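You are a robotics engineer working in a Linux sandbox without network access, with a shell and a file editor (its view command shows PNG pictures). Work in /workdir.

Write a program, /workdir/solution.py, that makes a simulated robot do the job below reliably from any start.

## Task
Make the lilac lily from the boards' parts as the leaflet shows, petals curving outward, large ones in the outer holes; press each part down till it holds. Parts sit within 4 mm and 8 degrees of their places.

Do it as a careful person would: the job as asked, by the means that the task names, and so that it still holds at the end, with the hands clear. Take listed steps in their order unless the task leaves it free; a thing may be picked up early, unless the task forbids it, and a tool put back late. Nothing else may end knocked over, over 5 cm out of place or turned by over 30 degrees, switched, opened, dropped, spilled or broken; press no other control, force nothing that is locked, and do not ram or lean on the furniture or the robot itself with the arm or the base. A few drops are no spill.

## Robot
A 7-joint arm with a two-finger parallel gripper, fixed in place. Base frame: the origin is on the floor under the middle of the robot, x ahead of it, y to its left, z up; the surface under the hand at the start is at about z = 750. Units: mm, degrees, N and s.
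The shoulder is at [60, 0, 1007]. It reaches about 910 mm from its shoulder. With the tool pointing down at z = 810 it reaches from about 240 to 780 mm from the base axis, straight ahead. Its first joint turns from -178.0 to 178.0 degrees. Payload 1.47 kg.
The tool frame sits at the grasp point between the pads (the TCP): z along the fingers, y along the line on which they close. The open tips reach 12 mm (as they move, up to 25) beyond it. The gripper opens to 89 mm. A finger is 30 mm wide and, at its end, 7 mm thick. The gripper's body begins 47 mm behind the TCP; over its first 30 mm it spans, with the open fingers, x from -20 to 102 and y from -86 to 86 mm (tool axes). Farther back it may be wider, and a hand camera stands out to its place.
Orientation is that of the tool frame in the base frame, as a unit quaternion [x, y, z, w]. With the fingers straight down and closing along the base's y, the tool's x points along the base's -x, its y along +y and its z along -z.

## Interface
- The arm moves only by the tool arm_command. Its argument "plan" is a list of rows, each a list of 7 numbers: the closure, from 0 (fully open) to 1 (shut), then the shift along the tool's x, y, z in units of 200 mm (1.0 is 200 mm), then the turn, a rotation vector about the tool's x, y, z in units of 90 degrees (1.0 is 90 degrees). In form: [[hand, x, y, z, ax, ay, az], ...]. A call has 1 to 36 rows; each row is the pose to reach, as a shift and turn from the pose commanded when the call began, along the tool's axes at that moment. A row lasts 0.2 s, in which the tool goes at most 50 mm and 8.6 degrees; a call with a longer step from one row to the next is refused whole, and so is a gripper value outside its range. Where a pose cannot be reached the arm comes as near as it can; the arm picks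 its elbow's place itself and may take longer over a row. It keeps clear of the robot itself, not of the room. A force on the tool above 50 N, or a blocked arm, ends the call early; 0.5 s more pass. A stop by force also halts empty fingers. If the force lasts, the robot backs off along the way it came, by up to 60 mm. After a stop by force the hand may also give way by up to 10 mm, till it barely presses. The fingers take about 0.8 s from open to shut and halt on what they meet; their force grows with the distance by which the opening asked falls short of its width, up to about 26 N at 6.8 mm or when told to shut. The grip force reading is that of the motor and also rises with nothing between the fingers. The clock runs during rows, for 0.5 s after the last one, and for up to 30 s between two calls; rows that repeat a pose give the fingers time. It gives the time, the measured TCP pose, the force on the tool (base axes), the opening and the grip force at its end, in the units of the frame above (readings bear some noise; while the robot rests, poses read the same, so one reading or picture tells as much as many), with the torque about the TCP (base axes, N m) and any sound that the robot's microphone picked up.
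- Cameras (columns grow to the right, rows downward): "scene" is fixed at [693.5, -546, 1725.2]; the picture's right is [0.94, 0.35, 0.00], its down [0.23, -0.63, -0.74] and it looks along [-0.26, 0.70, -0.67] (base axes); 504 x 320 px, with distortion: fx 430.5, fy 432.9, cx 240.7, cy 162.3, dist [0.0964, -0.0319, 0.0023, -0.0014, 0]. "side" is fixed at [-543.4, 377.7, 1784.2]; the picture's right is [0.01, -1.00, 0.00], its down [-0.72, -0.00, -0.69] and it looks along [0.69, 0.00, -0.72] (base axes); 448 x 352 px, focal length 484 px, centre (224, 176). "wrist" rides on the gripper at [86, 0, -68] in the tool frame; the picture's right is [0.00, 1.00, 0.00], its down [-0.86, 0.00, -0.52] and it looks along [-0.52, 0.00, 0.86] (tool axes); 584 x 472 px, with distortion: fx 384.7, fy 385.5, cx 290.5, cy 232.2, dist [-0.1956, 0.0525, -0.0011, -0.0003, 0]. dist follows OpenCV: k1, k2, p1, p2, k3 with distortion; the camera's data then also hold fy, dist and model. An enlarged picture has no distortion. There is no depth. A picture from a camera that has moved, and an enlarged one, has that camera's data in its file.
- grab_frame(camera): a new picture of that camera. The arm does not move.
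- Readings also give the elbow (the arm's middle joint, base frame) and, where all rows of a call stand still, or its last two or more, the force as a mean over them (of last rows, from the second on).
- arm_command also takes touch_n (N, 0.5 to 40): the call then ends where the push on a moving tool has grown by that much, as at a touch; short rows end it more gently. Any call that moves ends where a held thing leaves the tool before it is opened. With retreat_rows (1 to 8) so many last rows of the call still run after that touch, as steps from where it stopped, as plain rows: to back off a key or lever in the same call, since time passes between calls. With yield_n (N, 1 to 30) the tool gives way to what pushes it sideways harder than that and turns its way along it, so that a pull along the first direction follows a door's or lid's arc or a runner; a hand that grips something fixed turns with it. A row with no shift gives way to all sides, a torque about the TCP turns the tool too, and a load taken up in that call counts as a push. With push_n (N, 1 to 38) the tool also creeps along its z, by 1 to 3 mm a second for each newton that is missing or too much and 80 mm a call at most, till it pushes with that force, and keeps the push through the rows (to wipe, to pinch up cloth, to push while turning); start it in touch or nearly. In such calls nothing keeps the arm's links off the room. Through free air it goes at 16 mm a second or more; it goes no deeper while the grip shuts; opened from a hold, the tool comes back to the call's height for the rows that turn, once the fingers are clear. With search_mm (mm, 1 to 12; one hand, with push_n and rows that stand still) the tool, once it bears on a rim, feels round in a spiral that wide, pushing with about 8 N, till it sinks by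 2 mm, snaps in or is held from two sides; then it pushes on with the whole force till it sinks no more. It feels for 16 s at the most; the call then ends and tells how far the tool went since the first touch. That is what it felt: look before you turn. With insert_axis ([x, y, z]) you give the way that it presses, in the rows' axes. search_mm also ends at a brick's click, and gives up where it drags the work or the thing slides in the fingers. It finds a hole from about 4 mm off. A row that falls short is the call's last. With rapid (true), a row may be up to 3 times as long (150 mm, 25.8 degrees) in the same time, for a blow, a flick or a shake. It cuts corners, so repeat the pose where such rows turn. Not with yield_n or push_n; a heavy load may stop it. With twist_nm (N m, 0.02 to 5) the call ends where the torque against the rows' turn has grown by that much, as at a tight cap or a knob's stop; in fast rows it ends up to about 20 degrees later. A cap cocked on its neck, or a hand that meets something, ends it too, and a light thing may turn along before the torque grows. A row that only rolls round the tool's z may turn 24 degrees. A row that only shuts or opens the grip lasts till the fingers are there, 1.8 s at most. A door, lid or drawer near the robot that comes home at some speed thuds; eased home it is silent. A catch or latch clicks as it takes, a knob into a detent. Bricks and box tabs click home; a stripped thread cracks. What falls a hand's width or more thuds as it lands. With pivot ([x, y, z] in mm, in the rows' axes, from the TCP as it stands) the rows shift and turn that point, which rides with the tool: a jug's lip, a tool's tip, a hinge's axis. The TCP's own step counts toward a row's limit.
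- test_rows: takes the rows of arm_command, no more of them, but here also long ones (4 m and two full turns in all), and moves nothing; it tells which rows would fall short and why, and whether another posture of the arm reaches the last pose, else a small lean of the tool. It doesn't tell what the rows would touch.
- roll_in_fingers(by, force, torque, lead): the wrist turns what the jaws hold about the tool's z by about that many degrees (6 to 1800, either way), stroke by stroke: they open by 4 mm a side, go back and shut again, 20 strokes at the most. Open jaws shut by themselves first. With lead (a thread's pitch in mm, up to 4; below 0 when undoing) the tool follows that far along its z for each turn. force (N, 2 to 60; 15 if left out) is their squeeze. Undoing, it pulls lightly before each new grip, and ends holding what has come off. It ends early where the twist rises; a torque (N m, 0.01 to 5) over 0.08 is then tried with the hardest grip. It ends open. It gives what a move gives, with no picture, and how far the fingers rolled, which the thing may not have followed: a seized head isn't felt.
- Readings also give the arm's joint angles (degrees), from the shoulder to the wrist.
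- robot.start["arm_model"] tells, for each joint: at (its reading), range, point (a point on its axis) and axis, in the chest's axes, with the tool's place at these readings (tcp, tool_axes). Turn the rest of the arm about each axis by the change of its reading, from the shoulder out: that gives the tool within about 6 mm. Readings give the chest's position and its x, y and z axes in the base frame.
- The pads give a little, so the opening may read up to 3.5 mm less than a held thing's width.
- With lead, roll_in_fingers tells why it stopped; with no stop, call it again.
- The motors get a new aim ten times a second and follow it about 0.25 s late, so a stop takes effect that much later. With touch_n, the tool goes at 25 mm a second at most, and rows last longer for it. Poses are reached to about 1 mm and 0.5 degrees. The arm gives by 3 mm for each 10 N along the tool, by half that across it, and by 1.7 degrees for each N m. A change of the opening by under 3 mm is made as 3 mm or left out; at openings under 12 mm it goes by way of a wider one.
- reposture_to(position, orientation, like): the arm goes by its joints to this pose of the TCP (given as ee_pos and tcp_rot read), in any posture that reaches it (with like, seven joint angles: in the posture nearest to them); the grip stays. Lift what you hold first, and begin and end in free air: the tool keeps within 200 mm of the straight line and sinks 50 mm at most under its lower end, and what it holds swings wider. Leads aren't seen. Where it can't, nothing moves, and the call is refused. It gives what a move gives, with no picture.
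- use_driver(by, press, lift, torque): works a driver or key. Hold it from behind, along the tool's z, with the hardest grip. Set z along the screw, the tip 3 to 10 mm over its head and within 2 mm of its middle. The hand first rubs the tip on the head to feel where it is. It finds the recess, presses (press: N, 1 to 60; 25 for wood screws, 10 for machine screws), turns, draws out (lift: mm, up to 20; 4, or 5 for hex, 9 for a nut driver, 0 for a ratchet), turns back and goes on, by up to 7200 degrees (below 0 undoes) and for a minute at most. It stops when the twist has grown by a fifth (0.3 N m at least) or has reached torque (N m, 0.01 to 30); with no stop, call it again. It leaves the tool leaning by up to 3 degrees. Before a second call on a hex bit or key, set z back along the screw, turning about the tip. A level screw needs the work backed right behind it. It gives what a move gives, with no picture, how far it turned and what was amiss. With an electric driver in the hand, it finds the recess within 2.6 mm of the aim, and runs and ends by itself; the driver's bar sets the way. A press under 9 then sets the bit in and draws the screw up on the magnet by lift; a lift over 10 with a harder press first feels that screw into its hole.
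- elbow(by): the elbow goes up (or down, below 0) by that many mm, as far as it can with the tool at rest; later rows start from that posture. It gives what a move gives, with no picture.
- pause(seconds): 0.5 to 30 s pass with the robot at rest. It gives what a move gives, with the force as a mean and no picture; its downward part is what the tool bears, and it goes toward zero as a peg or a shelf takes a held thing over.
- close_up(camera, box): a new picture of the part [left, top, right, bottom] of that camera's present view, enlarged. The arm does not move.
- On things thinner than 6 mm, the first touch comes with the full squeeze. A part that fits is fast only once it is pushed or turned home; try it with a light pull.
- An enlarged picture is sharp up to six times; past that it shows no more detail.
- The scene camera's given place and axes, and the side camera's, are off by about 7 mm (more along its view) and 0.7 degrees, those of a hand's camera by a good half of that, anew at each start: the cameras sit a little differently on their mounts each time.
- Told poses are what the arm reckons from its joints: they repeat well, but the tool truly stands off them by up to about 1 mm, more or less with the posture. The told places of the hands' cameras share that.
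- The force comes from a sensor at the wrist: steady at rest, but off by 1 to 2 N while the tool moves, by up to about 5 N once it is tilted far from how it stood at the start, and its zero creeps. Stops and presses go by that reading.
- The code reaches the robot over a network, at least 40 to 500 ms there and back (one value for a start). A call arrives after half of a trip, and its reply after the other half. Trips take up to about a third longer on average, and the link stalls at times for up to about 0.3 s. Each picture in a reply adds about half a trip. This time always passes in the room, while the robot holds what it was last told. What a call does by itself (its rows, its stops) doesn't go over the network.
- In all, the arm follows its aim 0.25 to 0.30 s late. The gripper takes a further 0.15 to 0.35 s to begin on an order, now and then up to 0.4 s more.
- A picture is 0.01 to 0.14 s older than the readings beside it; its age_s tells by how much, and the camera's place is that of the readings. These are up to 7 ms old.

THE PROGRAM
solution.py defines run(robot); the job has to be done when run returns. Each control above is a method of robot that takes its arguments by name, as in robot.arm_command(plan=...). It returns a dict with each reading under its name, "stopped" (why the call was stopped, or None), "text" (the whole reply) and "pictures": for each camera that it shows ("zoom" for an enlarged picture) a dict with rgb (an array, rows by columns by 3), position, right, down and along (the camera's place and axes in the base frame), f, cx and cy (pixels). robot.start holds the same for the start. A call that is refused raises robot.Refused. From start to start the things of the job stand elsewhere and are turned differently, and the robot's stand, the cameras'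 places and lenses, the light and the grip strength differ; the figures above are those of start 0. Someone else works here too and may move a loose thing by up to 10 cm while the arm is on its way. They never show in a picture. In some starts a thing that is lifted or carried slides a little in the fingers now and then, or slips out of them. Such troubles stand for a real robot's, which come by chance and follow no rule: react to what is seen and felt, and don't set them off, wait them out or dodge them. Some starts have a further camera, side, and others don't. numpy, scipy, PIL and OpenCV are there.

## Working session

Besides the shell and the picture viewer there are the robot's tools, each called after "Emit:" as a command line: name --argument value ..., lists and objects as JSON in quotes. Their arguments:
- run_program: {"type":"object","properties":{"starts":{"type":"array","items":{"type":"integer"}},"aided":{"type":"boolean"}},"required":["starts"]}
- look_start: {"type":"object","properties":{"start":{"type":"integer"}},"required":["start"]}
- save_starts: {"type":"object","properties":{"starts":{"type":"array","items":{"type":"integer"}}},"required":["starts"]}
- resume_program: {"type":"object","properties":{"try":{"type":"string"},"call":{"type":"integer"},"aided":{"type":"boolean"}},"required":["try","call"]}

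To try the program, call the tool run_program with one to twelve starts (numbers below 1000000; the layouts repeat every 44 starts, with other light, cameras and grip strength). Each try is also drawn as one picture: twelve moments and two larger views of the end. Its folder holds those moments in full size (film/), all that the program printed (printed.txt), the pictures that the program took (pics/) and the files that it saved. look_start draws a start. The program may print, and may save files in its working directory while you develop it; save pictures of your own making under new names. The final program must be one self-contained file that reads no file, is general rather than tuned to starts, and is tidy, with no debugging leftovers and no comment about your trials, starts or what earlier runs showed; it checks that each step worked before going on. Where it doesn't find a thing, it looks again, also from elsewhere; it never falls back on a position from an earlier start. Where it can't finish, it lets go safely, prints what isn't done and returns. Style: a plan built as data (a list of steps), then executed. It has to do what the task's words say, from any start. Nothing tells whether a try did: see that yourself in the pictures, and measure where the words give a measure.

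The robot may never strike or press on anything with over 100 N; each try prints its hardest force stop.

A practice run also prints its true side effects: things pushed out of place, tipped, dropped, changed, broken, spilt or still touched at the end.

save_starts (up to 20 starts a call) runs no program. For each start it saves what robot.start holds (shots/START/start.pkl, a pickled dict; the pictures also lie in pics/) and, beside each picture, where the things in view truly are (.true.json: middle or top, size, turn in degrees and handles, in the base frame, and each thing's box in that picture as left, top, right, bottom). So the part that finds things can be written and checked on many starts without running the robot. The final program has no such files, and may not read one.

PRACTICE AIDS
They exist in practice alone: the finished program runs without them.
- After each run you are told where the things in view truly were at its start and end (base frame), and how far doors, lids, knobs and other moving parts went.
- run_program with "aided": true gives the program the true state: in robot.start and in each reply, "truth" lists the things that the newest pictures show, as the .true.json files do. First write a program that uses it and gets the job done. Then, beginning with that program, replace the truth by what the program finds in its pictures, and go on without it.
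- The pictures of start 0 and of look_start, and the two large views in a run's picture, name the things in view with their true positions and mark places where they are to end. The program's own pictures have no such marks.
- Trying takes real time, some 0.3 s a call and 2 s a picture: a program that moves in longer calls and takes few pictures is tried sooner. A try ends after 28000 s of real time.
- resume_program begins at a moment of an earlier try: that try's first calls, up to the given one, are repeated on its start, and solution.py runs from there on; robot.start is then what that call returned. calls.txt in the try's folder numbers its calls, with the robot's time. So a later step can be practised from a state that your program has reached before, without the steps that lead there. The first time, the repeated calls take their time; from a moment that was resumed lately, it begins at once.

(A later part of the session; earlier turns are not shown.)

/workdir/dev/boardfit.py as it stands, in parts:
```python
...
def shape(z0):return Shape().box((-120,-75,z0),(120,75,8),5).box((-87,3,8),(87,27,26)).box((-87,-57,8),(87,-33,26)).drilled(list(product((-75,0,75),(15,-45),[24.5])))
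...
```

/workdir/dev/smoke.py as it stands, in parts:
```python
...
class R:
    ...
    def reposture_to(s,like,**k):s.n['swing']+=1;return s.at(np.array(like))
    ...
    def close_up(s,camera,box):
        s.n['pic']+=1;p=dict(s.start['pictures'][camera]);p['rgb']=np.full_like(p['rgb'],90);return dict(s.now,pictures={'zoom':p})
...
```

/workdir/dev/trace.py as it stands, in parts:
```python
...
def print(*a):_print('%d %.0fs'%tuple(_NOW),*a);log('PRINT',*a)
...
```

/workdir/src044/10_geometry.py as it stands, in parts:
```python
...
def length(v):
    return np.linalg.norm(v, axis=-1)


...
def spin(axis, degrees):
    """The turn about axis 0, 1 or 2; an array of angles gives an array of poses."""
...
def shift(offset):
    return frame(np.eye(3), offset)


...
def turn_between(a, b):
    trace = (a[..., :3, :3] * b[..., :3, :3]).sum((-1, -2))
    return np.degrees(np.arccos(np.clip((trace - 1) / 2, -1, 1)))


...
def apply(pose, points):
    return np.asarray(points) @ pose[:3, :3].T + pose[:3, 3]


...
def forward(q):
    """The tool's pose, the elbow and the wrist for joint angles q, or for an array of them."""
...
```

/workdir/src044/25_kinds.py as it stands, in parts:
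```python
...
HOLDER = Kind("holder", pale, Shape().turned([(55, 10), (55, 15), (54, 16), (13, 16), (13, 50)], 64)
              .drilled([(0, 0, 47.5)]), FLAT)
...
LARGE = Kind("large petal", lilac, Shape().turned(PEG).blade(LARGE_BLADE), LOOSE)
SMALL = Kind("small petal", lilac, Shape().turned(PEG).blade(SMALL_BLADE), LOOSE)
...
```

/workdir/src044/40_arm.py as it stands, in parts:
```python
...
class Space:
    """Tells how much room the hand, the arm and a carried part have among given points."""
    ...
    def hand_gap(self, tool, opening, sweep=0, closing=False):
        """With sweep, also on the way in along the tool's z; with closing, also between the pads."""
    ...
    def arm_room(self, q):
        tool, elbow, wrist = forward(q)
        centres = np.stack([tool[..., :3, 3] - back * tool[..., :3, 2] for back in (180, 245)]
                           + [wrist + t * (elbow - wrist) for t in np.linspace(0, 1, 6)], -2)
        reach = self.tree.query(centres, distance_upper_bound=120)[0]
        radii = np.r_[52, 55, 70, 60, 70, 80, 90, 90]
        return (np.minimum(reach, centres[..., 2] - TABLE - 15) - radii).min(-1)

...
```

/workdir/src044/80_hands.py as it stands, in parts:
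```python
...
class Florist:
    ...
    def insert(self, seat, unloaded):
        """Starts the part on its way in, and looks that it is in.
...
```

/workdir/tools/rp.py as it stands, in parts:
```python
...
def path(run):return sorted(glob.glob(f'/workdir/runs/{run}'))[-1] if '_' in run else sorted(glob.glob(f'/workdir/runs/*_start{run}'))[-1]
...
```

View /workdir/view/m.png

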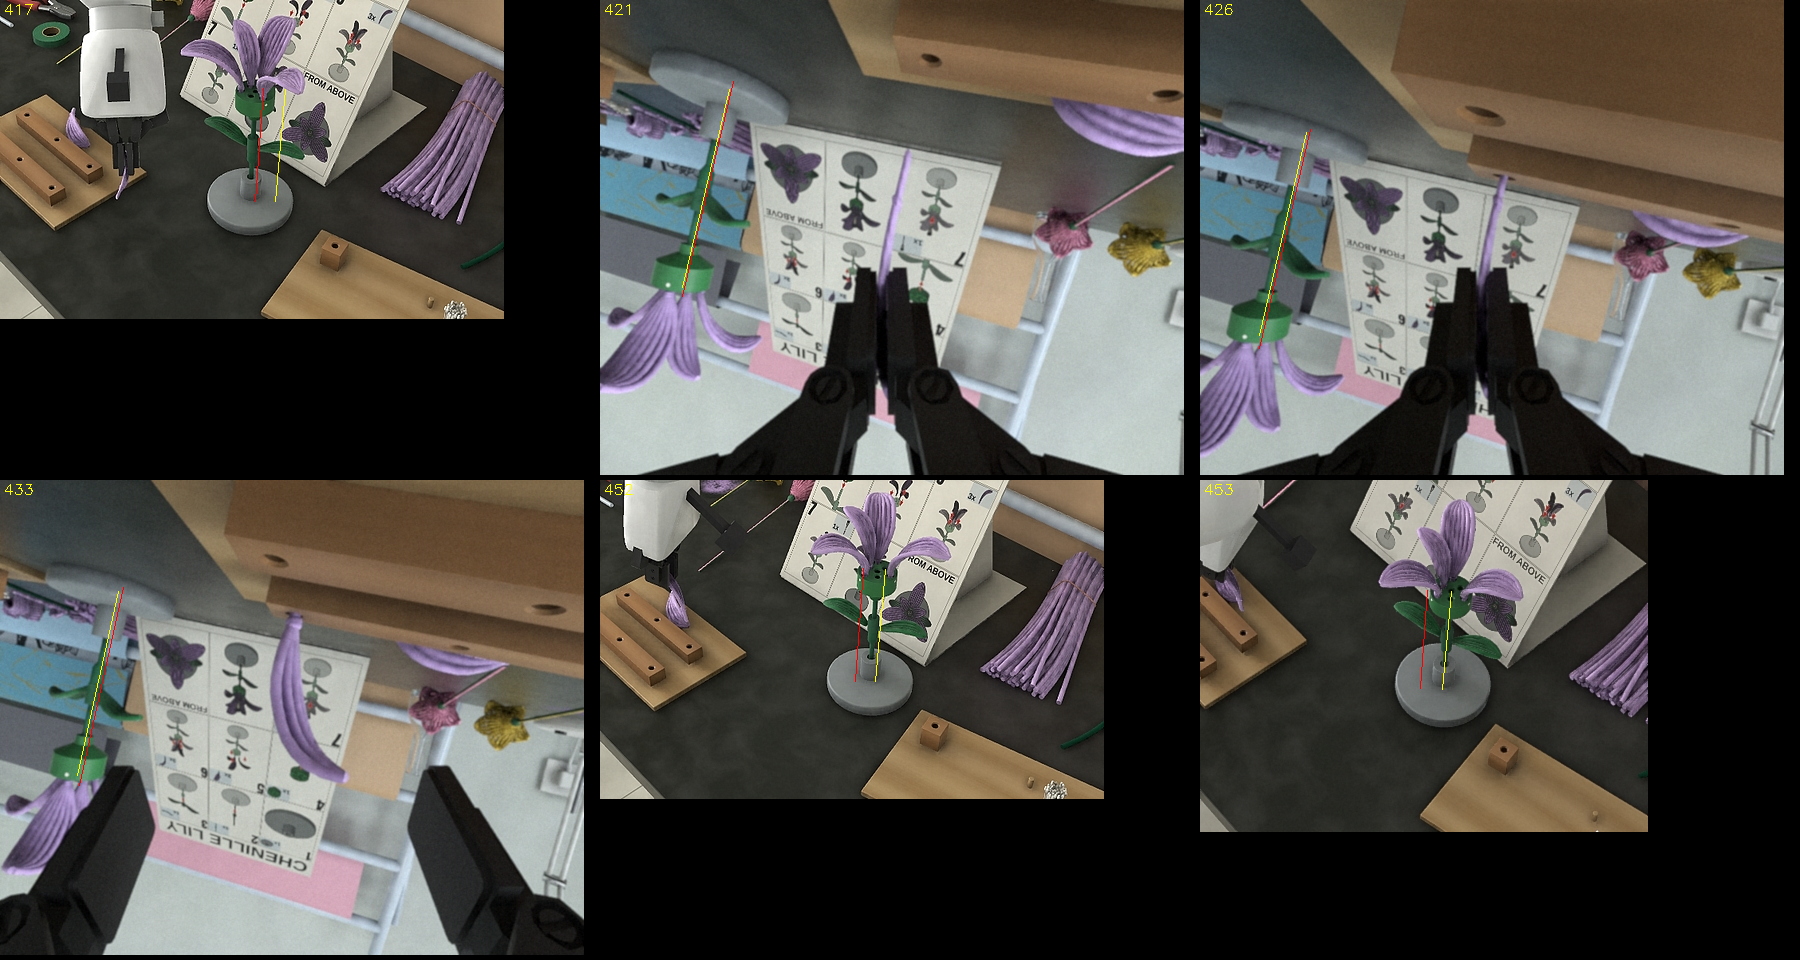

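```bash
cd /workdir; cp solution.py final046.py; cmp solution.py runs/046_start795446/solution.py && echo same
cat > solution.py <<'E'
def run(robot):
    s = robot.start
    print({k: s.get(k) for k in ("time_s", "joint angles", "ee_pos", "tcp_rot", "elbow", "stopped", "heard", "gripper_width")})
    print(s.get("text", "")[:400])
    r = robot.grab_frame(camera="scene")
    print([(t["name"], t["centre"], t["yaw"]) for t in r.get("truth", []) if "holder" in t["name"]])
E
```

```text
same
```

Emit:
resume_program --try "046_start795446" --call 420 --aided true

```text
start 795446: the program ran to its end; ended at 570 s after 1 calls; force stops 0; side effects: lily small is still touched; picture: runs/047_start795446/film.png
truly, at the start (base frame, mm): iron stem holder middle [484.0, 394.0, 775.0], turned -148.0 degrees; green leaf pair middle [487.0, 141.0, 762.0], turned -24.0 degrees; large lily petal middle [195.0, 636.0, 757.0], turned 111.0 degrees; large lily petal middle [106.0, 452.0, 761.0], turned -166.0 degrees; large lily petal middle [358.0, 498.0, 757.0], turned 85.0 degrees; small lily petal middle [242.0, 535.0, 760.0], turned -156.0 degrees; small lily petal middle [320.0, 359.0, 753.0], turned 4.0 degrees; small lily petal middle [185.0, 438.0, 767.0], turned 123.0 degrees; taped lily stem middle [580.0, 294.0, 828.0], turned -31.0 degrees; green lily calyx middle [684.0, 205.0, 777.0], turned 64.0 degrees; white lily stamen bunch middle [676.0, 150.0, 811.0], turned -31.0 degrees; petal board middle [208.0, 477.0, 763.0], turned -45.0 degrees
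truly, at the end (base frame, mm): iron stem holder middle [445.0, 437.0, 775.0], turned 135.0 degrees; green leaf pair middle [445.0, 438.0, 857.0], turned -117.0 degrees; large lily petal middle [413.0, 427.0, 953.0], turned 91.0 degrees; large lily petal middle [548.0, 285.0, 787.0], turned -156.0 degrees; large lily petal middle [436.0, 485.0, 955.0], turned 10.0 degrees; small lily petal middle [246.0, 529.0, 760.0], turned -156.0 degrees; small lily petal middle [266.0, 452.0, 848.0], turned 33.0 degrees; small lily petal middle [467.0, 453.0, 961.0], turned -58.0 degrees; taped lily stem middle [445.0, 437.0, 840.0], turned -108.0 degrees; green lily calyx middle [445.0, 437.0, 915.0], turned 13.0 degrees; white lily stamen bunch middle [676.0, 150.0, 811.0], turned -31.0 degrees; petal board middle [211.0, 472.0, 763.0], turned -45.0 degrees; lily leaflet middle [564.0, 614.0, 926.0], turned -43.0 degrees; green floral tape roll middle [152.0, 781.0, 756.0], turned -45.0 degrees; pink pipe cleaner flower middle [338.0, 734.0, 769.0], turned -39.0 degrees; stem board middle [637.0, 221.0, 768.0], turned -31.0 degrees
{'time_s': 569.8, 'joint angles': [84.3, 2.4, -3.7, 145.5, -103.9, 46.5, -52.0], 'ee_pos': [256.8, 431.5, 875.0], 'tcp_rot': [-0.312, 0.804, 0.048, 0.503], 'elbow': [70.0, 64.1, 1297.9], 'stopped': None, 'heard': None, 'gripper_width': 4.8}
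time_s: 569.8
ee_pos: [256.8, 431.5, 875.0]
tcp_rot: [-0.312, 0.804, 0.048, 0.503]
ft_force: [1.4, -1.0, -0.8]
wrist_torque: [0.15, 0.04, 0.27]
gripper_width: 4.8
gripper_force: 25.9
joint angles: [84.3, 2.4, -3.7, 145.5, -103.9, 46.5, -52.0]
elbow: [70.0, 64.1, 1297.9]
chest position: [0.1, 0.0, 1006.9]
chest axes: [[1.0, 0.0, 0.0], [0.0, 1.0, 0.0], [0.0, 0.0, 1.0]]
[('iron stem holder', [445.0, 437.0, 775.0], 135.0)]
```

Emit:
resume_program --try "046_start795446" --call 419 --aided true

```text
start 795446: the program ran to its end; ended at 563 s after 1 calls; force stops 0; side effects: lily small is still touched; picture: runs/048_start795446/film.png
truly, at the start (base frame, mm): iron stem holder middle [484.0, 394.0, 775.0], turned -148.0 degrees; green leaf pair middle [487.0, 141.0, 762.0], turned -24.0 degrees; large lily petal middle [195.0, 636.0, 757.0], turned 111.0 degrees; large lily petal middle [106.0, 452.0, 761.0], turned -166.0 degrees; large lily petal middle [358.0, 498.0, 757.0], turned 85.0 degrees; small lily petal middle [242.0, 535.0, 760.0], turned -156.0 degrees; small lily petal middle [320.0, 359.0, 753.0], turned 4.0 degrees; small lily petal middle [185.0, 438.0, 767.0], turned 123.0 degrees; taped lily stem middle [580.0, 294.0, 828.0], turned -31.0 degrees; green lily calyx middle [684.0, 205.0, 777.0], turned 64.0 degrees; white lily stamen bunch middle [676.0, 150.0, 811.0], turned -31.0 degrees; petal board middle [208.0, 477.0, 763.0], turned -45.0 degrees
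truly, at the end (base frame, mm): iron stem holder middle [484.0, 394.0, 775.0], turned -147.0 degrees; green leaf pair middle [484.0, 394.0, 857.0], turned -29.0 degrees; large lily petal middle [515.0, 422.0, 953.0], turned -36.0 degrees; large lily petal middle [548.0, 285.0, 787.0], turned -156.0 degrees; large lily petal middle [436.0, 395.0, 955.0], turned 87.0 degrees; small lily petal middle [246.0, 529.0, 760.0], turned -156.0 degrees; small lily petal middle [310.0, 405.0, 888.0], turned -61.0 degrees; small lily petal middle [473.0, 419.0, 961.0], turned 20.0 degrees; taped lily stem middle [484.0, 394.0, 840.0], turned -30.0 degrees; green lily calyx middle [484.0, 394.0, 915.0], turned 91.0 degrees; white lily stamen bunch middle [676.0, 150.0, 811.0], turned -31.0 degrees; petal board middle [211.0, 472.0, 763.0], turned -45.0 degrees; lily leaflet middle [564.0, 614.0, 926.0], turned -43.0 degrees; stem board middle [637.0, 221.0, 768.0], turned -31.0 degrees; green floral tape roll middle [152.0, 781.0, 756.0], turned -45.0 degrees; pink pipe cleaner flower middle [338.0, 734.0, 769.0], turned -39.0 degrees
{'time_s': 562.8, 'joint angles': [66.4, 38.2, 0.6, 74.7, -17.1, 100.0, 153.4], 'ee_pos': [325.5, 432.5, 903.9], 'tcp_rot': [0.704, -0.637, 0.233, 0.213], 'elbow': [148.0, 204.1, 1204.9], 'stopped': None, 'heard': None, 'gripper_width': 4.8}
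time_s: 562.8
ee_pos: [325.5, 432.5, 903.9]
tcp_rot: [0.704, -0.637, 0.233, 0.213]
ft_force: [0.7, -0.2, 0.0]
wrist_torque: [0.01, 0.1, -0.05]
gripper_width: 4.8
gripper_force: 25.9
joint angles: [66.4, 38.2, 0.6, 74.7, -17.1, 100.0, 153.4]
elbow: [148.0, 204.1, 1204.9]
chest position: [0.1, 0.0, 1006.9]
chest axes: [[1.0, 0.0, 0.0], [0.0, 1.0, 0.0], [0.0, 0.0, 1.0]]
[('iron stem holder', [484.0, 394.0, 775.0], -147.0)]
```

```bash
cd /workdir; cp final046.py solution.py; cat src/10_geometry.py; sed -n 1,200p src/25_kinds.py | grep -n "LARGE\|SMALL\|def " | head -40
```

```text
"""Builds the chenille lily: stem, leaf pair, calyx, large petals, small petals, stamens.

Every thing is found by fitting its shape to the pictures of all the cameras. A part that cannot go
home in the grip that it can be picked up with is first stood up elsewhere and gripped anew.
Poses are 4 x 4 matrices in the base frame; units are mm, degrees and N.
"""
import re
from collections import namedtuple
from contextlib import suppress
from functools import cached_property, lru_cache
from heapq import heappop, heappush
from itertools import product, takewhile, zip_longest

import cv2
import numpy as np
from scipy.spatial import cKDTree
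from scipy.spatial.transform import Rotation

# ---------------------------------------------------------------- geometry

TABLE = 750.0
X, Y, Z = np.eye(3)


def length(v):
    return np.linalg.norm(v, axis=-1)


def unit(v):
    return np.asarray(v, float) / (length(v)[..., None] + 1e-12)


def spin(axis, degrees):
    """The turn about axis 0, 1 or 2; an array of angles gives an array of poses."""
    a = np.radians(np.asarray(degrees, float))
    i, j = (axis + 1) % 3, (axis + 2) % 3
    pose = np.zeros(a.shape + (4, 4))
    pose[..., axis, axis] = pose[..., 3, 3] = 1
    pose[..., i, i] = pose[..., j, j] = np.cos(a)
    pose[..., j, i] = np.sin(a)
    pose[..., i, j] = -pose[..., j, i]
    return pose


def shift(offset):
    return frame(np.eye(3), offset)


def frame(axes, origin=(0, 0, 0)):
    pose = np.eye(4)
    pose[:3, :3], pose[:3, 3] = axes, origin
    return pose


def twist(motion):
    """The pose for a shift (first three numbers) and a rotation vector (last three)."""
    return frame(Rotation.from_rotvec(motion[3:6], degrees=True).as_matrix(), motion[:3])


def untwist(pose):
    return np.r_[pose[:3, 3], Rotation.from_matrix(pose[:3, :3]).as_rotvec(degrees=True)]


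def about(point, motion):
    return shift(point) @ motion @ shift(-np.asarray(point))


def aligning(a, b):
    """The least turn that takes direction a to direction b."""
    axis = np.cross(a, b) + 1e-9 * X
    return twist(np.r_[0, 0, 0, unit(axis) * between(a, b)])


def between(a, b):
    return np.degrees(np.arccos(np.clip((unit(a) * unit(b)).sum(-1), -1, 1)))


def turn_between(a, b):
    trace = (a[..., :3, :3] * b[..., :3, :3]).sum((-1, -2))
    return np.degrees(np.arccos(np.clip((trace - 1) / 2, -1, 1)))


def heading(v):
    return np.degrees(np.arctan2(v[..., 1], v[..., 0]))


def wrap(degrees, period=360):
    return (degrees + period / 2) % period - period / 2


def apply(pose, points):
    return np.asarray(points) @ pose[:3, :3].T + pose[:3, 3]


inverse = np.linalg.inv

# ---------------------------------------------------------------- the robot's shape

SHOULDER = np.array([60.0, 0, 1007])
UPPER_ARM = np.array([52.5, 0, 293])
FOREARM = np.array([-77.5, 0, 342.5])
HAND = np.array([-76, 0, 246.8])
JOINT_LOW = np.array([-130, -55, -100, 32, -172, -78, -172])
JOINT_HIGH = np.array([160, 105, 100, 162, 172, 145, 172])
POST = np.array([-120, 200])    # the camera post on the robot's stand
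OPEN = 88.8
CAMERA = shift([86.5, 0, -68]) @ spin(1, -31.1) @ spin(2, 90)


def forward(q):
    """The tool's pose, the elbow and the wrist for joint angles q, or for an array of them."""
    q = np.moveaxis(np.asarray(q, float), -1, 0)
    elbow = shift(SHOULDER) @ spin(2, q[0]) @ spin(1, q[1]) @ spin(2, q[2]) @ shift(UPPER_ARM)
    wrist = elbow @ spin(1, q[3]) @ shift(FOREARM)
    tool = wrist @ spin(2, q[4]) @ spin(1, q[5]) @ shift(HAND) @ spin(2, q[6] + 180)
    return tool, elbow[..., :3, 3], wrist[..., :3, 3]


def clears_post(q):
    forearm = np.linspace(*forward(q)[1:], 8)
    return length(forearm[..., :2] - POST).min(0) > 88


def postures(tool):
    """Joint angles that reach a pose, sampled over the last joint."""
    q7 = np.arange(-164.0, 165, 2)
    hand = tool @ spin(2, -180 - q7)
    reach = tool[:3, 3] - hand[:, :3, :3] @ HAND - SHOULDER
    bend = (length(reach) ** 2 - UPPER_ARM @ UPPER_ARM - FOREARM @ FOREARM) / (
        2 * length(UPPER_ARM) * length(FOREARM))
    q7, hand, reach, bend = (a[abs(bend) < 1] for a in (q7, hand, reach, bend))
    if not len(q7):
        return np.zeros((0, 7))
    q4 = np.degrees(np.arccos(bend)) + between(UPPER_ARM, FOREARM)
    in_forearm = spin(1, -q4)[:, :3, :3] @ UPPER_ARM + FOREARM
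    in_hand = np.einsum("nji,nj->ni", hand[:, :3, :3], reach)
    cosine = in_forearm[:, 2] / np.hypot(in_hand[:, 0], in_hand[:, 2])
    found = []
    for wrist_side in (1, -1):
        q6 = wrap(np.degrees(wrist_side * np.arccos(cosine.clip(-1, 1))
                             - np.arctan2(in_hand[:, 0], in_hand[:, 2])))
        q5 = wrap(heading(in_forearm)
                  - heading(np.einsum("nij,nj->ni", spin(1, q6)[:, :3, :3], in_hand)))
        upper = hand @ spin(1, -q6) @ spin(2, -q5) @ spin(1, -q4)
        for side in (1, -1):
            q1, q2 = heading(side * upper[:, :3, 2]), side * between(upper[:, :3, 2], Z)
            q3 = heading(side * upper[:, 2, :2] * [-1, 1])
            found.append(np.c_[q1, q2, q3, q4, q5, q6, q7][abs(cosine) < 1])
    q = np.vstack(found)
    q = q[((q > JOINT_LOW) & (q < JOINT_HIGH)).all(1) & (q[:, 5] > 8)]
    return q[clears_post(q)]


def awkwardness(q):
    """A cost that is low with the elbow up, the wrist bent down and the joints well inside their ranges."""
    room = np.minimum(q - JOINT_LOW, JOINT_HIGH - q)
    return (0.5 * abs(q[..., 2]) + 0.1 * abs(q[..., 4]) + 2 * (22 - q[..., 5]).clip(0, 30)
            + (18 - room).clip(0).sum(-1))


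def track(q, goal):
    """The joint angles that a straight move from q to the goal ends in, or None."""
    for _ in range(25):
        poses = forward(q + 0.01 * np.eye(8, 7, -1))[0]
        error = untwist(inverse(poses[0]) @ goal) / [17, 17, 17, 1, 1, 1]
        if length(error) < 0.03:
            return q if ((q > JOINT_LOW) & (q < JOINT_HIGH)).all() else None
        change = inverse(poses[0]) @ poses[1:] * 100
        slope = np.c_[change[:, :3, 3] / 17, np.degrees(change[:, [2, 0, 1], [1, 2, 0]])]
        step = slope @ np.linalg.solve(slope.T @ slope + 1e-4 * np.eye(6), error)
        q = q + step * min(1, 8 / abs(step).max())
    return None


def tip_depth(opening):
    return np.sqrt(55 ** 2 - (min(opening, OPEN) / 2 - 8.2) ** 2) - 30.2


def hand_boxes(opening):
    """The +y half of the hand as boxes in the tool frame, each with the room that it is given."""
    y, z = opening / 2, tip_depth(opening)
    boxes = np.array([
        [-15, y, z - 38, 15, y + 6.5, z, 0],                  # pad
        [-8, y + 6, z - 42, 8, y + 13.5, z - 7, 0],           # finger
        [-14, y + 2, z - 75, 14, y + 20, z - 40, 1],          # knuckles
        [-12, y + 2, z - 75, 12, y + 28, z - 51, 1],
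        [-7, 20, z - 98, 7, 0.8 * y + 55, z - 60, 2],         # outer link
        [-26, -50, -80, 26, 50, -47, 3],                      # body
        [-37, -52, -160, 37, 52, -80, 6],
        [-57, -22, -128, 0, 22, -80, 6],                      # plug
        [72, -17, -85, 101, 17, -57, 4],                      # camera
        [0, -17, -125, 114, 17, -76, 4]])
    return boxes[:, :3], boxes[:, 3:6], boxes[:, 6]


def hand_corners(opening):
    """The corners of the hand's boxes, by side and box; the last four of each are toward +x."""
    low, high, _ = hand_boxes(opening)
    half = np.array([list(product(*zip(a - [2, 0.5, 2], b + 2))) for a, b in zip(low, high)])
    return np.array([half, half * [1, -1, 1]])


def arm_balls(q):
    """Balls (x, y, z, radius) that cover the arm."""
    tool, elbow, wrist = forward(q)
    chain = np.c_[[*apply(tool, np.outer((95, 170, 245), -Z)), wrist, elbow, SHOULDER, SHOULDER / 2],
                  [42, 58, 62, 75, 105, 105, 130]]
    return np.linspace(chain[:-1], chain[1:], 10).reshape(-1, 4)


def arm_hides(q, point, eye):
    balls, way = arm_balls(q), unit(eye - point)
    along = ((balls[:, :3] - point) @ way).clip(0)
    return (length(balls[:, :3] - point - np.outer(along, way)) < balls[:, 3]).any()


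3:def colour_gains(rgb):
10:def lilac(view):
15:def green(view):
20:def wood(view):
25:def greyness(view):
31:def pale(view):
35:def white(view):
44:def ring(radius, first, height):
48:def board():
79:LARGE = Kind("large petal", lilac, Shape().turned(PEG).blade(LARGE_BLADE), LOOSE)
80:SMALL = Kind("small petal", lilac, Shape().turned(PEG).blade(SMALL_BLADE), LOOSE)
88:    def __init__(self, kind, pose, tool=np.eye(4), scale=1.0):
91:    def follow(self, tool):
95:    def squash(self):
99:    def placing(self):
103:    def foot(self):
109:    def middle(self):
113:    def skin(self):
```

```bash
cd /workdir; cat dev/spy.py; ls dev tools; ls runs/045*/ | head -20
```

```text
# ---- development only
import pickle as _pickle, time as _time
np.set_printoptions(precision=1,suppress=True,linewidth=200)
_LOG=open('log.txt','w');_NOW=[0,0]
def log(*a):_LOG.write('%4d %6.1f '%tuple(_NOW)+' '.join(('%.2f'%x if isinstance(x,float) else str(x)) for x in a)+'\n');_LOG.flush()
class _Enough(Exception):pass
class Spy:
    def __init__(s,robot):
        s.r=robot;s.Refused=robot.Refused;s.start=dict(robot.start);s.truth={};s.last=[];s.f=open('replies.pkl','wb')
        if 'wrist' not in s.start.get('pictures',{}):
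            s.start['pictures']={c:robot.grab_frame(camera=c)['pictures'][c] for c in ('wrist','scene','side')}
        s.keep('start',{},s.start)
    def keep(s,name,kw,r):
        _pickle.dump((name,kw,dict(r)),s.f);s.f.flush()
        T=r.get('truth') or [];s.last=T+[t for t in s.last if all(t['name']!=u['name'] or ('petal' in t['name'] and 'lily' in t['name'] and length(np.subtract(t['centre'],u['centre']))>25) for u in T)][:40]
    def __getattr__(s,name):
        def call(**kw):
            t=_NOW[1]
            if t>_LIMIT:raise _Enough()
            try:r=getattr(s.r,name)(**kw)
            except s.Refused as e:
                log('  ! refused',name,str(e)[:150],np.array(kw.get('like',[])),'from',s.q);_pickle.dump((name,kw,str(e)),s.f);raise
            _NOW[0]+=1;_NOW[1]=r.get('time_s',t);s.keep(name,kw,r)
            if name=='reposture_to':log('  . swing',np.array(r['joint angles']),'dq %.0f'%abs(np.array(kw['like'])-s.q).max(),'dt %.1f'%(_NOW[1]-t),'off %.0f'%abs(np.array(kw['like'])-r['joint angles']).max(),r['stopped'] or '')
            if name=='arm_command':log('  . rows',len(kw['plan']),{k:v for k,v in kw.items() if k not in('plan','insert_axis')},np.array(r['ee_pos']),'F',np.array(r['ft_force']),'w',r['gripper_width'],r['gripper_force'],r.get('heard') or '',(r['stopped'] or '')[:60],'SHORT' if 'out of reach' in r['text'] else '')
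            if 'joint angles' in r:s.q=np.array(r['joint angles'])
            return r
        if name=='q':return np.array(s.start['joint angles'])
        return call
dev:
at.py
basin.py
boardfit.py
cal14.py
camchk.py
cast.py
clutter.py
collect.py
drift.py
drift2.py
dry.py
drydrop.py
green.py
holds.py
jumps.py
misfit.py
misfit2.py
off.py
passes.py
percept.py
plantest.py
pole.py
recal.py
rel.py
replay.py
rolls.py
routes.py
scene0.pkl
scene10.pkl
scene13.pkl
scene17.pkl
scene19.pkl
scene23.pkl
scene24.pkl
scene28.pkl
scene4.pkl
scene6.pkl
scene7.pkl
smoke.py
spy.py
swings.pkl
trace.py
vis.py
why.py

tools:
build.sh
chk.py
ed.py
foot.py
fp.py
grips.py
gs.py
hist.py
lay.py
lay2.py
lg.py
lg.sh
loss.py
mont.py
moved.py
near.py
ov.py
rp.py
tagm.py
tr.py
yaws.py
zp.py
runs/045_start32/:
calls.txt
film
film.png
log.txt
pics
printed.txt
replies.pkl
solution.py
states.pkl

runs/045_start33/:
calls.txt
film
film.png
log.txt
pics
printed.txt
replies.pkl
solution.py
```

```bash
cd /workdir; cmp solution.py final046.py && echo "solution.py is the final build"; cat > dev/knock.py <<'E'
import sys; sys.path.insert(0,'/workdir')
import numpy as np
from final046 import *
np.set_printoptions(precision=0,suppress=True,linewidth=200)
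a=np.array([66.4, 38.2, 0.6, 74.7, -17.1, 100.0, 153.4]); b=np.array([84.3, 2.4, -3.7, 145.5, -103.9, 46.5, -52.0])
H=shift([484,394,750]); 
pts=[apply(H,HOLDER.shape.skin)]
for yaw in (-36,87,-155):
    pts.append(apply(shift([484,394,916.6])@spin(2,yaw)@shift([0,16.5,0]),LARGE.shape.skin))
pts.append(apply(shift([484,394,916.6])@spin(2,20)@shift([0,10.5,0]),SMALL.shape.skin))
S=Space(np.vstack(pts))
for t in np.linspace(0,1,21):
    q=a+t*(b-a); T=forward(q)[0]
    print('%.2f'%t,T[:3,3],'z',T[:3,2]*100,'cam',apply(T,[100,0,-80]),'hand %.0f arm %.0f'%(S.hand_gap(T,4.8),S.arm_room(q)))
E
python dev/knock.py
```

```text
solution.py is the final build
0.00 [326. 433. 904.] z [  5. -60. -80.] cam [ 330.  400. 1028.] hand 30 arm 232
0.05 [336. 428. 905.] z [ 14. -60. -79.] cam [ 351.  401. 1030.] hand 26 arm 230
0.10 [346. 424. 907.] z [ 23. -60. -77.] cam [ 371.  407. 1032.] hand 15 arm 228
0.15 [355. 422. 910.] z [ 31. -59. -75.] cam [ 388.  418. 1033.] hand 16 arm 227
0.20 [363. 420. 913.] z [ 39. -57. -72.] cam [ 401.  433. 1034.] hand 22 arm 225
0.25 [370. 420. 916.] z [ 47. -55. -69.] cam [ 409.  451. 1034.] hand 26 arm 223
0.30 [376. 420. 919.] z [ 55. -52. -66.] cam [ 412.  471. 1031.] hand 27 arm 221
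0.35 [379. 422. 922.] z [ 62. -48. -63.] cam [ 409.  492. 1026.] hand 26 arm 219
0.40 [381. 425. 925.] z [ 68. -43. -60.] cam [ 399.  512. 1017.] hand 20 arm 216
0.45 [381. 428. 927.] z [ 73. -38. -57.] cam [ 385.  529. 1006.] hand 24 arm 212
0.50 [380. 431. 929.] z [ 78. -32. -54.] cam [365. 542. 991.] hand 28 arm 209
0.55 [376. 435. 929.] z [ 82. -25. -51.] cam [341. 550. 973.] hand 30 arm 204
0.60 [370. 439. 928.] z [ 85. -18. -49.] cam [315. 552. 954.] hand 30 arm 199
0.65 [362. 442. 926.] z [ 88. -11. -47.] cam [287. 546. 933.] hand 30 arm 194
0.70 [352. 445. 923.] z [ 89.  -3. -46.] cam [260. 533. 912.] hand 30 arm 188
0.75 [340. 447. 918.] z [ 89.   4. -45.] cam [234. 514. 892.] hand 30 arm 182
0.80 [326. 448. 912.] z [ 89.  12. -45.] cam [211. 488. 873.] hand 30 arm 175
0.85 [311. 447. 905.] z [ 87.  19. -45.] cam [192. 458. 857.] hand 30 arm 168
0.90 [294. 444. 896.] z [ 85.  26. -46.] cam [178. 424. 844.] hand 30 arm 161
0.95 [276. 439. 886.] z [ 82.  33. -47.] cam [169. 389. 835.] hand 30 arm 153
1.00 [256. 431. 875.] z [ 78.  39. -49.] cam [164. 355. 830.] hand 30 arm 145
```

```bash
cd /workdir; cat > dev/durs.py <<'E'
import glob,re,numpy as np
rows=[]
for f in sorted(glob.glob('runs/0[34]*/log.txt')):
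    q=None
    for l in open(f):
        m=re.search(r'^\s*(\d+)\s+[\d.]+\s+\. swing \[(.*?)\] dq (\d+) dt ([\d.]+) off (\d+)',l)
        if m: rows.append((f[5:-8],int(m[1]),float(m[3]),float(m[4]),float(m[5]),m[2]))
A=np.array([r[2:5] for r in rows]); print(len(A))
for lo in range(0,340,20):
    k=(A[:,0]>=lo)&(A[:,0]<lo+20)
    if k.any(): print(lo,k.sum(),np.percentile(A[k,1],[0,10,50,90,100]).round(1),'off',np.percentile(A[k,2],[50,90,99,100]))
E
python dev/durs.py
```

```text
9113
0 2570 [ 0.9  1.1  2.   4.5 30. ] off [ 1.  4.  9. 17.]
20 1590 [ 1.1  1.4  2.3  4.9 33.3] off [ 1.    4.   14.11 38.  ]
40 1173 [ 1.5  1.8  2.6  5.4 34.7] off [ 1.  5. 15. 47.]
60 1061 [ 1.9  2.2  2.9  5.7 35.5] off [ 2.  6. 16. 37.]
80 800 [ 2.3  2.6  3.3  5.7 33.7] off [ 2.  6. 20. 41.]
100 710 [ 2.8  3.1  3.5  5.7 36.4] off [ 2.    6.   15.91 75.  ]
120 313 [ 1.9  3.4  3.9  6.6 11.9] off [  2.     5.    26.88 102.  ]
140 234 [ 3.5  3.7  4.1  7.4 19.5] off [ 2.  6. 15. 79.]
160 155 [ 3.9  4.1  5.   8.8 20.5] off [ 2.    5.   10.92 14.  ]
180 134 [ 2.7  4.5  5.   8.4 10.7] off [  2.5    6.    77.54 148.  ]
200 143 [ 4.7  4.8  5.2  8.2 12.4] off [ 2.   6.  12.9 19. ]
220 116 [ 5.1  5.2  5.8  8.5 12.9] off [ 2.    6.   14.85 16.  ]
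240 43 [ 5.6  5.9  6.7  8.6 12.3] off [ 2.    6.   22.92 33.  ]
260 44 [ 6.   6.1  8.3 11.2 13. ] off [2.5 6.  8.  8. ]
280 20 [ 6.4  6.5  7.2 11.9 16.6] off [ 3.    7.1   9.62 10.  ]
300 6 [ 7.7  8.1  8.9 11.  11.1] off [3.   4.5  4.95 5.  ]
320 1 [7.4 7.4 7.4 7.4 7.4] off [5. 5. 5. 5.]
```

```bash
cd /workdir; (sed '/^def run(/,$d' final046.py; cat <<'E'
def run(robot):
    a=np.array([66.4, 38.2, 0.6, 74.7, -17.1, 100.0, 153.4]); b=np.array([84.3, 2.4, -3.7, 145.5, -103.9, 46.5, -52.0])
    for t in (0.05,0.1,0.15,0.2,0.3,0.4,0.5,0.6,0.8,1):
        q=a+t*(b-a); goal=forward(q)[0]
        m=robot.reposture_to(position=goal[:3, 3].tolist(), like=q.tolist(), orientation=Rotation.from_matrix(goal[:3, :3]).as_quat().tolist())
        r=robot.close_up(camera="scene",box=[150,50,310,180])
        print(t,m["joint angles"],m["ft_force"],[(x["centre"], x["yaw"]) for x in r.get("truth", []) if "holder" in x["name"]])
E
) > solution.py; tail -30 final046.py
```

```text
        *[Step(SMALL, CALYX, CALYX, curving_outward(10.5, 30), 17.5, 16)] * 3,
        Step(STAMENS, CALYX, CALYX, any_turn(20.5), 17.5, 16)]


def outstanding(bench):
    """The steps whose parts are not in the flower."""
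    built = [thing.kind for thing in bench.flower]
    return [step for k, step in enumerate(PLAN) if PLAN[:k + 1].count(step) > built.count(step.part)]


def run(robot):
    bench = Bench(robot, [step.part for step in PLAN])
    florist, step = Florist(bench), PLAN[0]
    try:
        bench.take_stock()
        florist.make_room(step)
        for _ in range(25):
            step = outstanding(bench)[0]
            florist.carry_out(step)
            if bench.needs_review() or not outstanding(bench):
                bench.review()
            if not outstanding(bench):
                break
    except (Setback, Stuck, robot.Refused) as trouble:
        print(trouble)
    florist.withdraw(step)
    if outstanding(bench):
        print("Not done:", ", ".join(step.part.name for step in outstanding(bench)))
    else:
        print("The lily is complete.")
```

Emit:
resume_program --try "046_start795446" --call 419 --aided true

```text
start 795446: the program ran to its end; ended at 580 s after 20 calls; force stops 0; side effects: lily small is still touched; picture: runs/049_start795446/film.png
truly, at the start (base frame, mm): iron stem holder middle [484.0, 394.0, 775.0], turned -148.0 degrees; green leaf pair middle [487.0, 141.0, 762.0], turned -24.0 degrees; large lily petal middle [195.0, 636.0, 757.0], turned 111.0 degrees; large lily petal middle [106.0, 452.0, 761.0], turned -166.0 degrees; large lily petal middle [358.0, 498.0, 757.0], turned 85.0 degrees; small lily petal middle [242.0, 535.0, 760.0], turned -156.0 degrees; small lily petal middle [320.0, 359.0, 753.0], turned 4.0 degrees; small lily petal middle [185.0, 438.0, 767.0], turned 123.0 degrees; taped lily stem middle [580.0, 294.0, 828.0], turned -31.0 degrees; green lily calyx middle [684.0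, 205.0, 777.0], turned 64.0 degrees; white lily stamen bunch middle [676.0, 150.0, 811.0], turned -31.0 degrees; petal board middle [208.0, 477.0, 763.0], turned -45.0 degrees
truly, at the end (base frame, mm): iron stem holder middle [484.0, 394.0, 775.0], turned -147.0 degrees; green leaf pair middle [484.0, 394.0, 857.0], turned -29.0 degrees; large lily petal middle [515.0, 422.0, 953.0], turned -36.0 degrees; large lily petal middle [548.0, 285.0, 787.0], turned -156.0 degrees; large lily petal middle [436.0, 395.0, 955.0], turned 87.0 degrees; small lily petal middle [246.0, 529.0, 760.0], turned -156.0 degrees; small lily petal middle [266.0, 451.0, 848.0], turned 33.0 degrees; small lily petal middle [473.0, 419.0, 961.0], turned 20.0 degrees; taped lily stem middle [484.0, 394.0, 840.0], turned -30.0 degrees; green lily calyx middle [484.0, 394.0, 915.0], turned 91.0 degrees; white lily stamen bunch middle [676.0, 150.0, 811.0], turned -31.0 degrees; petal board middle [211.0, 472.0, 763.0], turned -45.0 degrees; lily leaflet middle [564.0, 614.0, 926.0], turned -43.0 degrees; green floral tape roll middle [152.0, 781.0, 756.0], turned -45.0 degrees; pink pipe cleaner flower middle [338.0, 734.0, 769.0], turned -39.0 degrees; stem board middle [637.0, 221.0, 768.0], turned -31.0 degrees
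0.05 [66.4, 36.5, 1.7, 78.0, -22.0, 97.6, 143.7] [0.5, -0.3, 0.0] [([484.0, 394.0, 775.0], -147.0)]
0.1 [68.4, 34.5, -0.1, 82.0, -25.6, 94.5, 132.9] [0.7, -0.5, 0.2] [([484.0, 394.0, 775.0], -147.0)]
0.15 [68.3, 33.1, 1.0, 85.0, -30.7, 92.4, 122.8] [0.6, -0.7, 0.2] [([484.0, 394.0, 775.0], -147.0)]
0.2 [68.1, 31.3, 2.1, 88.5, -35.5, 90.0, 112.9] [0.9, -0.4, 0.1] [([484.0, 394.0, 775.0], -147.0)]
0.3 [69.8, 27.3, 1.7, 96.1, -44.0, 84.3, 92.1] [1.1, -0.8, -0.1] [([484.0, 394.0, 775.0], -147.0)]
0.4 [72.8, 23.9, -0.3, 102.9, -52.2, 78.8, 71.5] [1.2, -0.9, -0.1] [([484.0, 394.0, 775.0], -147.0)]
0.5 [72.4, 20.2, 1.7, 110.1, -61.4, 73.9, 50.9] [1.2, -0.9, -0.7] [([484.0, 394.0, 775.0], -147.0)]
0.6 [75.1, 16.8, 0.2, 117.0, -69.5, 68.3, 30.4] [1.2, -1.1, -0.2] [([484.0, 394.0, 775.0], -147.0)]
0.8 [74.7, 9.6, 3.5, 131.3, -86.9, 58.1, -10.9] [1.2, -1.1, -0.6] [([484.0, 394.0, 775.0], -147.0)]
1 [74.6, 2.5, 6.2, 145.5, -103.9, 47.1, -52.2] [0.6, -1.0, -0.7] [([484.0, 394.0, 775.0], -147.0)]
```

```bash
cd /workdir; cp solution.py dev/probe049.py; cp final046.py solution.py
cat > dev/durs.py <<'E'
import glob,re,numpy as np,sys,pickle
sys.path.insert(0,'/workdir')
from final046 import *
np.set_printoptions(precision=0,suppress=True,linewidth=200)
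rows=[]
for f in sorted(glob.glob('runs/0[34]*/log.txt')):
    last=None
    for l in open(f):
        m=re.search(r'^\s*(\d+)\s+[\d.]+\s+\. swing \[(.*?)\] dq (\d+) dt ([\d.]+) off (\d+)(.*)',l)
        if m:
            q=np.array(m[2].split(),float)
            if last is not None and not m[6].strip(): rows.append((f[5:-8],int(m[1]),last,q,float(m[4]),float(m[5])))
            last=q
        else: last=None
pickle.dump(rows,open('dev/legs.pkl','wb'))
D=np.array([abs(r[3]-r[2]).max() for r in rows]); T=np.array([r[4] for r in rows])
print(len(rows))
p=np.polyfit(D,T,1); ex=T-np.polyval(p,D); k=abs(ex)<.5; p=np.polyfit(D[k],T[k],1); ex=T-np.polyval(p,D); print(p*1000, np.percentile(ex,[1,10,50,90,95,99])*100)
for i in np.argsort(-ex)[:45]:
    r=rows[i]; tools=forward(np.linspace(r[2],r[3],15))[0]; path=tools[:,:3,3]
    sag = min(path[0, 2], path[-1, 2]) - path[:, 2].min(); bow = length(path - np.linspace(path[0], path[-1], 15)).max()
    print(r[0],r[1],r[2],r[3],'dq %.0f ex %.1f off %.0f sag %.0f bow %.0f len %.0f turn %.0f'%(D[i],ex[i],r[5],sag,bow,length(np.diff(path,axis=0)).sum(),turn_between(tools[1:],tools[:-1]).sum()))
E
python dev/durs.py
```

```text
4929
[  20. 1117.] [-39. -30.  -1.  80. 110. 207.]
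036_start45 515 [  80.   13.    7.  106.   -3.   60. -122.] [ 73.  -6.   3. 130.   1.  56.  75.] dq 198 ex 5.1 off 1 sag 0 bow 6 len 133 turn 210
045_start34 18 [  8. -24.  35. 121.  -0.  89. 162.] [-40.  -9. -10. 116.  -1.  73. 100.] dq 61 ex 4.4 off 2 sag 0 bow 123 len 625 turn 35
045_start35 17 [ 34.  28.   1.  83. -26.  73. -76.] [ 58.   7.  11.  98.  -2.  76. -50.] dq 26 ex 4.2 off 2 sag 0 bow 39 len 426 turn 24
042_start248 17 [  30.  -17.   -2.  131.  -13.   59. -116.] [ 88. -13.  -0. 120.  -1.  74. -92.] dq 58 ex 3.9 off 2 sag 0 bow 64 len 466 turn 32
036_start58 17 [ 31.  27.   4.  70.  -3.  83. -86.] [ 86.  11.   0.  92.  -1.  78. -64.] dq 55 ex 3.9 off 3 sag 0 bow 63 len 530 turn 30
032_start18 17 [  10.   -3.   16.  127.  -29.   45. -106.] [ 57.  -5.  15. 111.   1.  74. -78.] dq 47 ex 3.9 off 4 sag 0 bow 53 len 448 turn 26
035_start24 17 [  23.   -7.   -1.  114.   -1.   72. -158.] [ 84.  -4.   3. 110.  -1.  74. -92.] dq 66 ex 3.8 off 5 sag 0 bow 73 len 519 turn 0
036_start45 703 [  97.   50.    2.   53.  -26.   98. -103.] [  97.   30.    4.   71.  -26.  100. -101.] dq 20 ex 3.6 off 1 sag 0 bow 4 len 109 turn 0
045_start38 249 [  63.    7.    1.  134.   42.   49. -123.] [ 64.   3.   4. 144. 147.  29. -13.] dq 110 ex 3.5 off 11 sag 0 bow 51 len 136 turn 202
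031_start52 18 [ 100.  -15.    2.  128.  -13.   63. -103.] [  24.  -10.   -0.  117.   -0.   72. -156.] dq 76 ex 3.5 off 1 sag 0 bow 82 len 537 turn 33
036_start45 17 [ 42.  11.  -3. 112. -38.  52. -36.] [ 67.  11.   7.  92.  -2.  78. -46.] dq 36 ex 3.5 off 3 sag 0 bow 42 len 424 turn 39
041_start45 17 [ 39.  12.  -0. 110. -39.  52. -36.] [ 70.  11.   4.  92.  -2.  78. -46.] dq 37 ex 3.4 off 2 sag 0 bow 42 len 431 turn 39
036_start10 18 [-18. -34.  56. 117.  12.  92. 154.] [-46. -14.  -2. 121.   1.  73. 102.] dq 57 ex 3.4 off 2 sag 0 bow 124 len 629 turn 33
042_start222 17 [ 80. -13.   6. 119.   0.  74. -95.] [  19.  -21.   -1.  127.   -0.   73. -162.] dq 67 ex 3.3 off 1 sag 0 bow 68 len 468 turn 0
031_start1 17 [ 41.  11.  -2. 111. -38.  52. -35.] [ 69.  10.   5.  93.  -2.  77. -46.] dq 37 ex 3.3 off 3 sag 0 bow 41 len 420 turn 39
042_start249 303 [  69.   15.   19.  107.   13.   56. -164.] [  66.   -3.   19.  115.   18.   66. -166.] dq 18 ex 3.2 off 1 sag 0 bow 4 len 103 turn 0
035_start6 17 [  22.  -20.    1.  134.  -12.   58. -122.] [ 82. -13.  -1. 119.  -1.  74. -68.] dq 60 ex 3.2 off 3 sag 0 bow 61 len 450 turn 14
035_start10 18 [-17. -33.  56. 117.  12.  92. 154.] [-46. -14.  -2. 121.   0.  73. 102.] dq 58 ex 3.1 off 1 sag 0 bow 124 len 629 turn 33
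045_start40 17 [  26.  -22.    0.  136.  -12.   60. -118.] [105.  -2. -17. 108.  -2.  74. -62.] dq 79 ex 3.1 off 2 sag 0 bow 72 len 501 turn 14
045_start35 562 [ 83.  14.   0. 102.  -1.  64. -96.] [ 87.   9.   5. 109.  -2.  63. -87.] dq 9 ex 3.1 off 1 sag 0 bow 2 len 80 turn 0
035_start7 17 [  36.  -12.    2.  126.  -13.   62. -106.] [  55.   -3.   23.  109.   -0.   74. -102.] dq 21 ex 3.0 off 1 sag 0 bow 36 len 362 turn 32
035_start24 7 [-25. -51.  -2. 150.   3.  40.  -6.] [ 6. 26. -2. 71.  2. 83. 64.] dq 79 ex 2.8 off 0 sag 0 bow 66 len 379 turn 60
031_start5 17 [  26.   -8.    7.  122.  -12.   60. -112.] [ 88.   3.  -6. 102.  -1.  76. -68.] dq 62 ex 2.8 off 3 sag 0 bow 54 len 452 turn 13
045_start32 18 [ 49. -48.   2. 149. -11.  83. -68.] [ -30.    1.  -18.  105.   -0.   73. -138.] dq 79 ex 2.7 off 5 sag 0 bow 141 len 610 turn 36
036_start66 444 [ 69.  19.   0. 101.  12.  48.  37.] [ 68. -10.   3. 137.  14.  41.  35.] dq 36 ex 2.7 off 1 sag 0 bow 10 len 160 turn 1
045_start38 17 [  31.  -10.    9.  124.  -12.   62. -104.] [ 87.  21.   6.  78.  -3.  81. -58.] dq 55 ex 2.6 off 2 sag 0 bow 71 len 515 turn 13
030_start16 17 [ 23.  38.   4.  53.  -4.  90. -63.] [ 64.  33.   0.  60.  -0.  88. -26.] dq 41 ex 2.6 off 0 sag 0 bow 36 len 426 turn 0
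036_start45 689 [ 26.  20.  -4.  89.   2.  71. 112.] [ 22.   9.  -6.  79.   1.  92. 104.] dq 21 ex 2.6 off 2 sag 0 bow 8 len 178 turn 2
045_start38 7 [-25. -51.  -2. 150.   3.  41.  -6.] [ 4. 20.  2. 80. -0. 80. 66.] dq 72 ex 2.5 off 1 sag 0 bow 55 len 357 turn 59
036_start28 17 [  93.  -36.  -12.  137.   -8.   78. -156.] [  36.  -14.  -22.  120.   -6.   72. -164.] dq 57 ex 2.4 off 1 sag 0 bow 64 len 426 turn 60
035_start66 1307 [ 68.  23.   3.  92.   0.  65. 100.] [ 67.   7.   4. 102.   1.  71. 101.] dq 16 ex 2.4 off 0 sag 0 bow 3 len 102 turn 0
031_start52 7 [ 52. -47.   2. 148.  -6.  39.  11.] [66. 16. -1. 86.  1. 79. 64.] dq 63 ex 2.3 off 1 sag 0 bow 33 len 224 turn 63
030_start4 17 [ 71.   2.  -3. 103.  -1.  75. -82.] [  16.   16.   -4.   85.    1.   78. -138.] dq 56 ex 2.3 off 1 sag 0 bow 62 len 510 turn 0
032_start18 7 [-25. -51.  -1. 150.   3.  40.  -6.] [-2. 30. -0. 68.  2. 66. 30.] dq 82 ex 2.3 off 1 sag 0 bow 76 len 417 turn 31
041_start181 512 [  79.    4.   13.  124.  -12.   41. -140.] [ 81.  14.  -1. 105.   1.  61.  79.] dq 219 ex 2.3 off 1 sag 0 bow 5 len 94 turn 241
035_start0 378 [  71.   26.   16.   89.    9.   63. -163.] [  67.    9.   18.  101.   14.   68. -165.] dq 17 ex 2.2 off 1 sag 0 bow 4 len 98 turn 1
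041_start186 17 [-17. -34.  55. 117.  12.  92. 154.] [-46. -15.  -3. 122.   0.  73. 102.] dq 58 ex 2.2 off 1 sag 0 bow 124 len 627 turn 34
041_start100 245 [ 75.  39.  -4.  86. -95.  48.  24.] [  64.   10.   -1.  133. -163.   22.  -43.] dq 69 ex 2.2 off 1 sag 0 bow 45 len 235 turn 133
042_start111 19 [  37.  -38.  -24.  132.   -1.   94. -164.] [ -37.  -20.   -6.  126.   -2.   73. -162.] dq 74 ex 2.2 off 0 sag 0 bow 50 len 346 turn 65
036_start45 7 [-25. -51.  -2. 150.   3.  40.  -6.] [-3. 31. -1. 64.  1. 85. 86.] dq 92 ex 2.2 off 1 sag 0 bow 68 len 356 turn 82
041_start106 17 [  10.   -2.   16.  126.  -29.   45. -106.] [ 57.  -4.  15. 110.   0.  74. -78.] dq 47 ex 2.2 off 7 sag 0 bow 53 len 453 turn 26
042_start242 17 [  44.   -7.  -32.  121.   -8.   52. -164.] [  70.  -18.   -0.  124.   -1.   73. -141.] dq 32 ex 2.2 off 1 sag 0 bow 63 len 468 turn 33
035_start26 455 [ 71.   5.  -2. 111. -37.  60.  91.] [  77.   -6.    4.  153. -120.   32.  -50.] dq 141 ex 2.1 off 2 sag 0 bow 54 len 223 turn 231
042_start222 7 [ 52. -47.   2. 148.  -6.  39.  11.] [59. 13.  2. 89. -0. 79. 31.] dq 60 ex 2.1 off 6 sag 0 bow 28 len 197 turn 45
041_start115 18 [  2. -31.  34. 126.   2.  88. 153.] [-52. -10.  -5. 117.   0.  73.  92.] dq 61 ex 2.1 off 3 sag 0 bow 125 len 615 turn 35
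```

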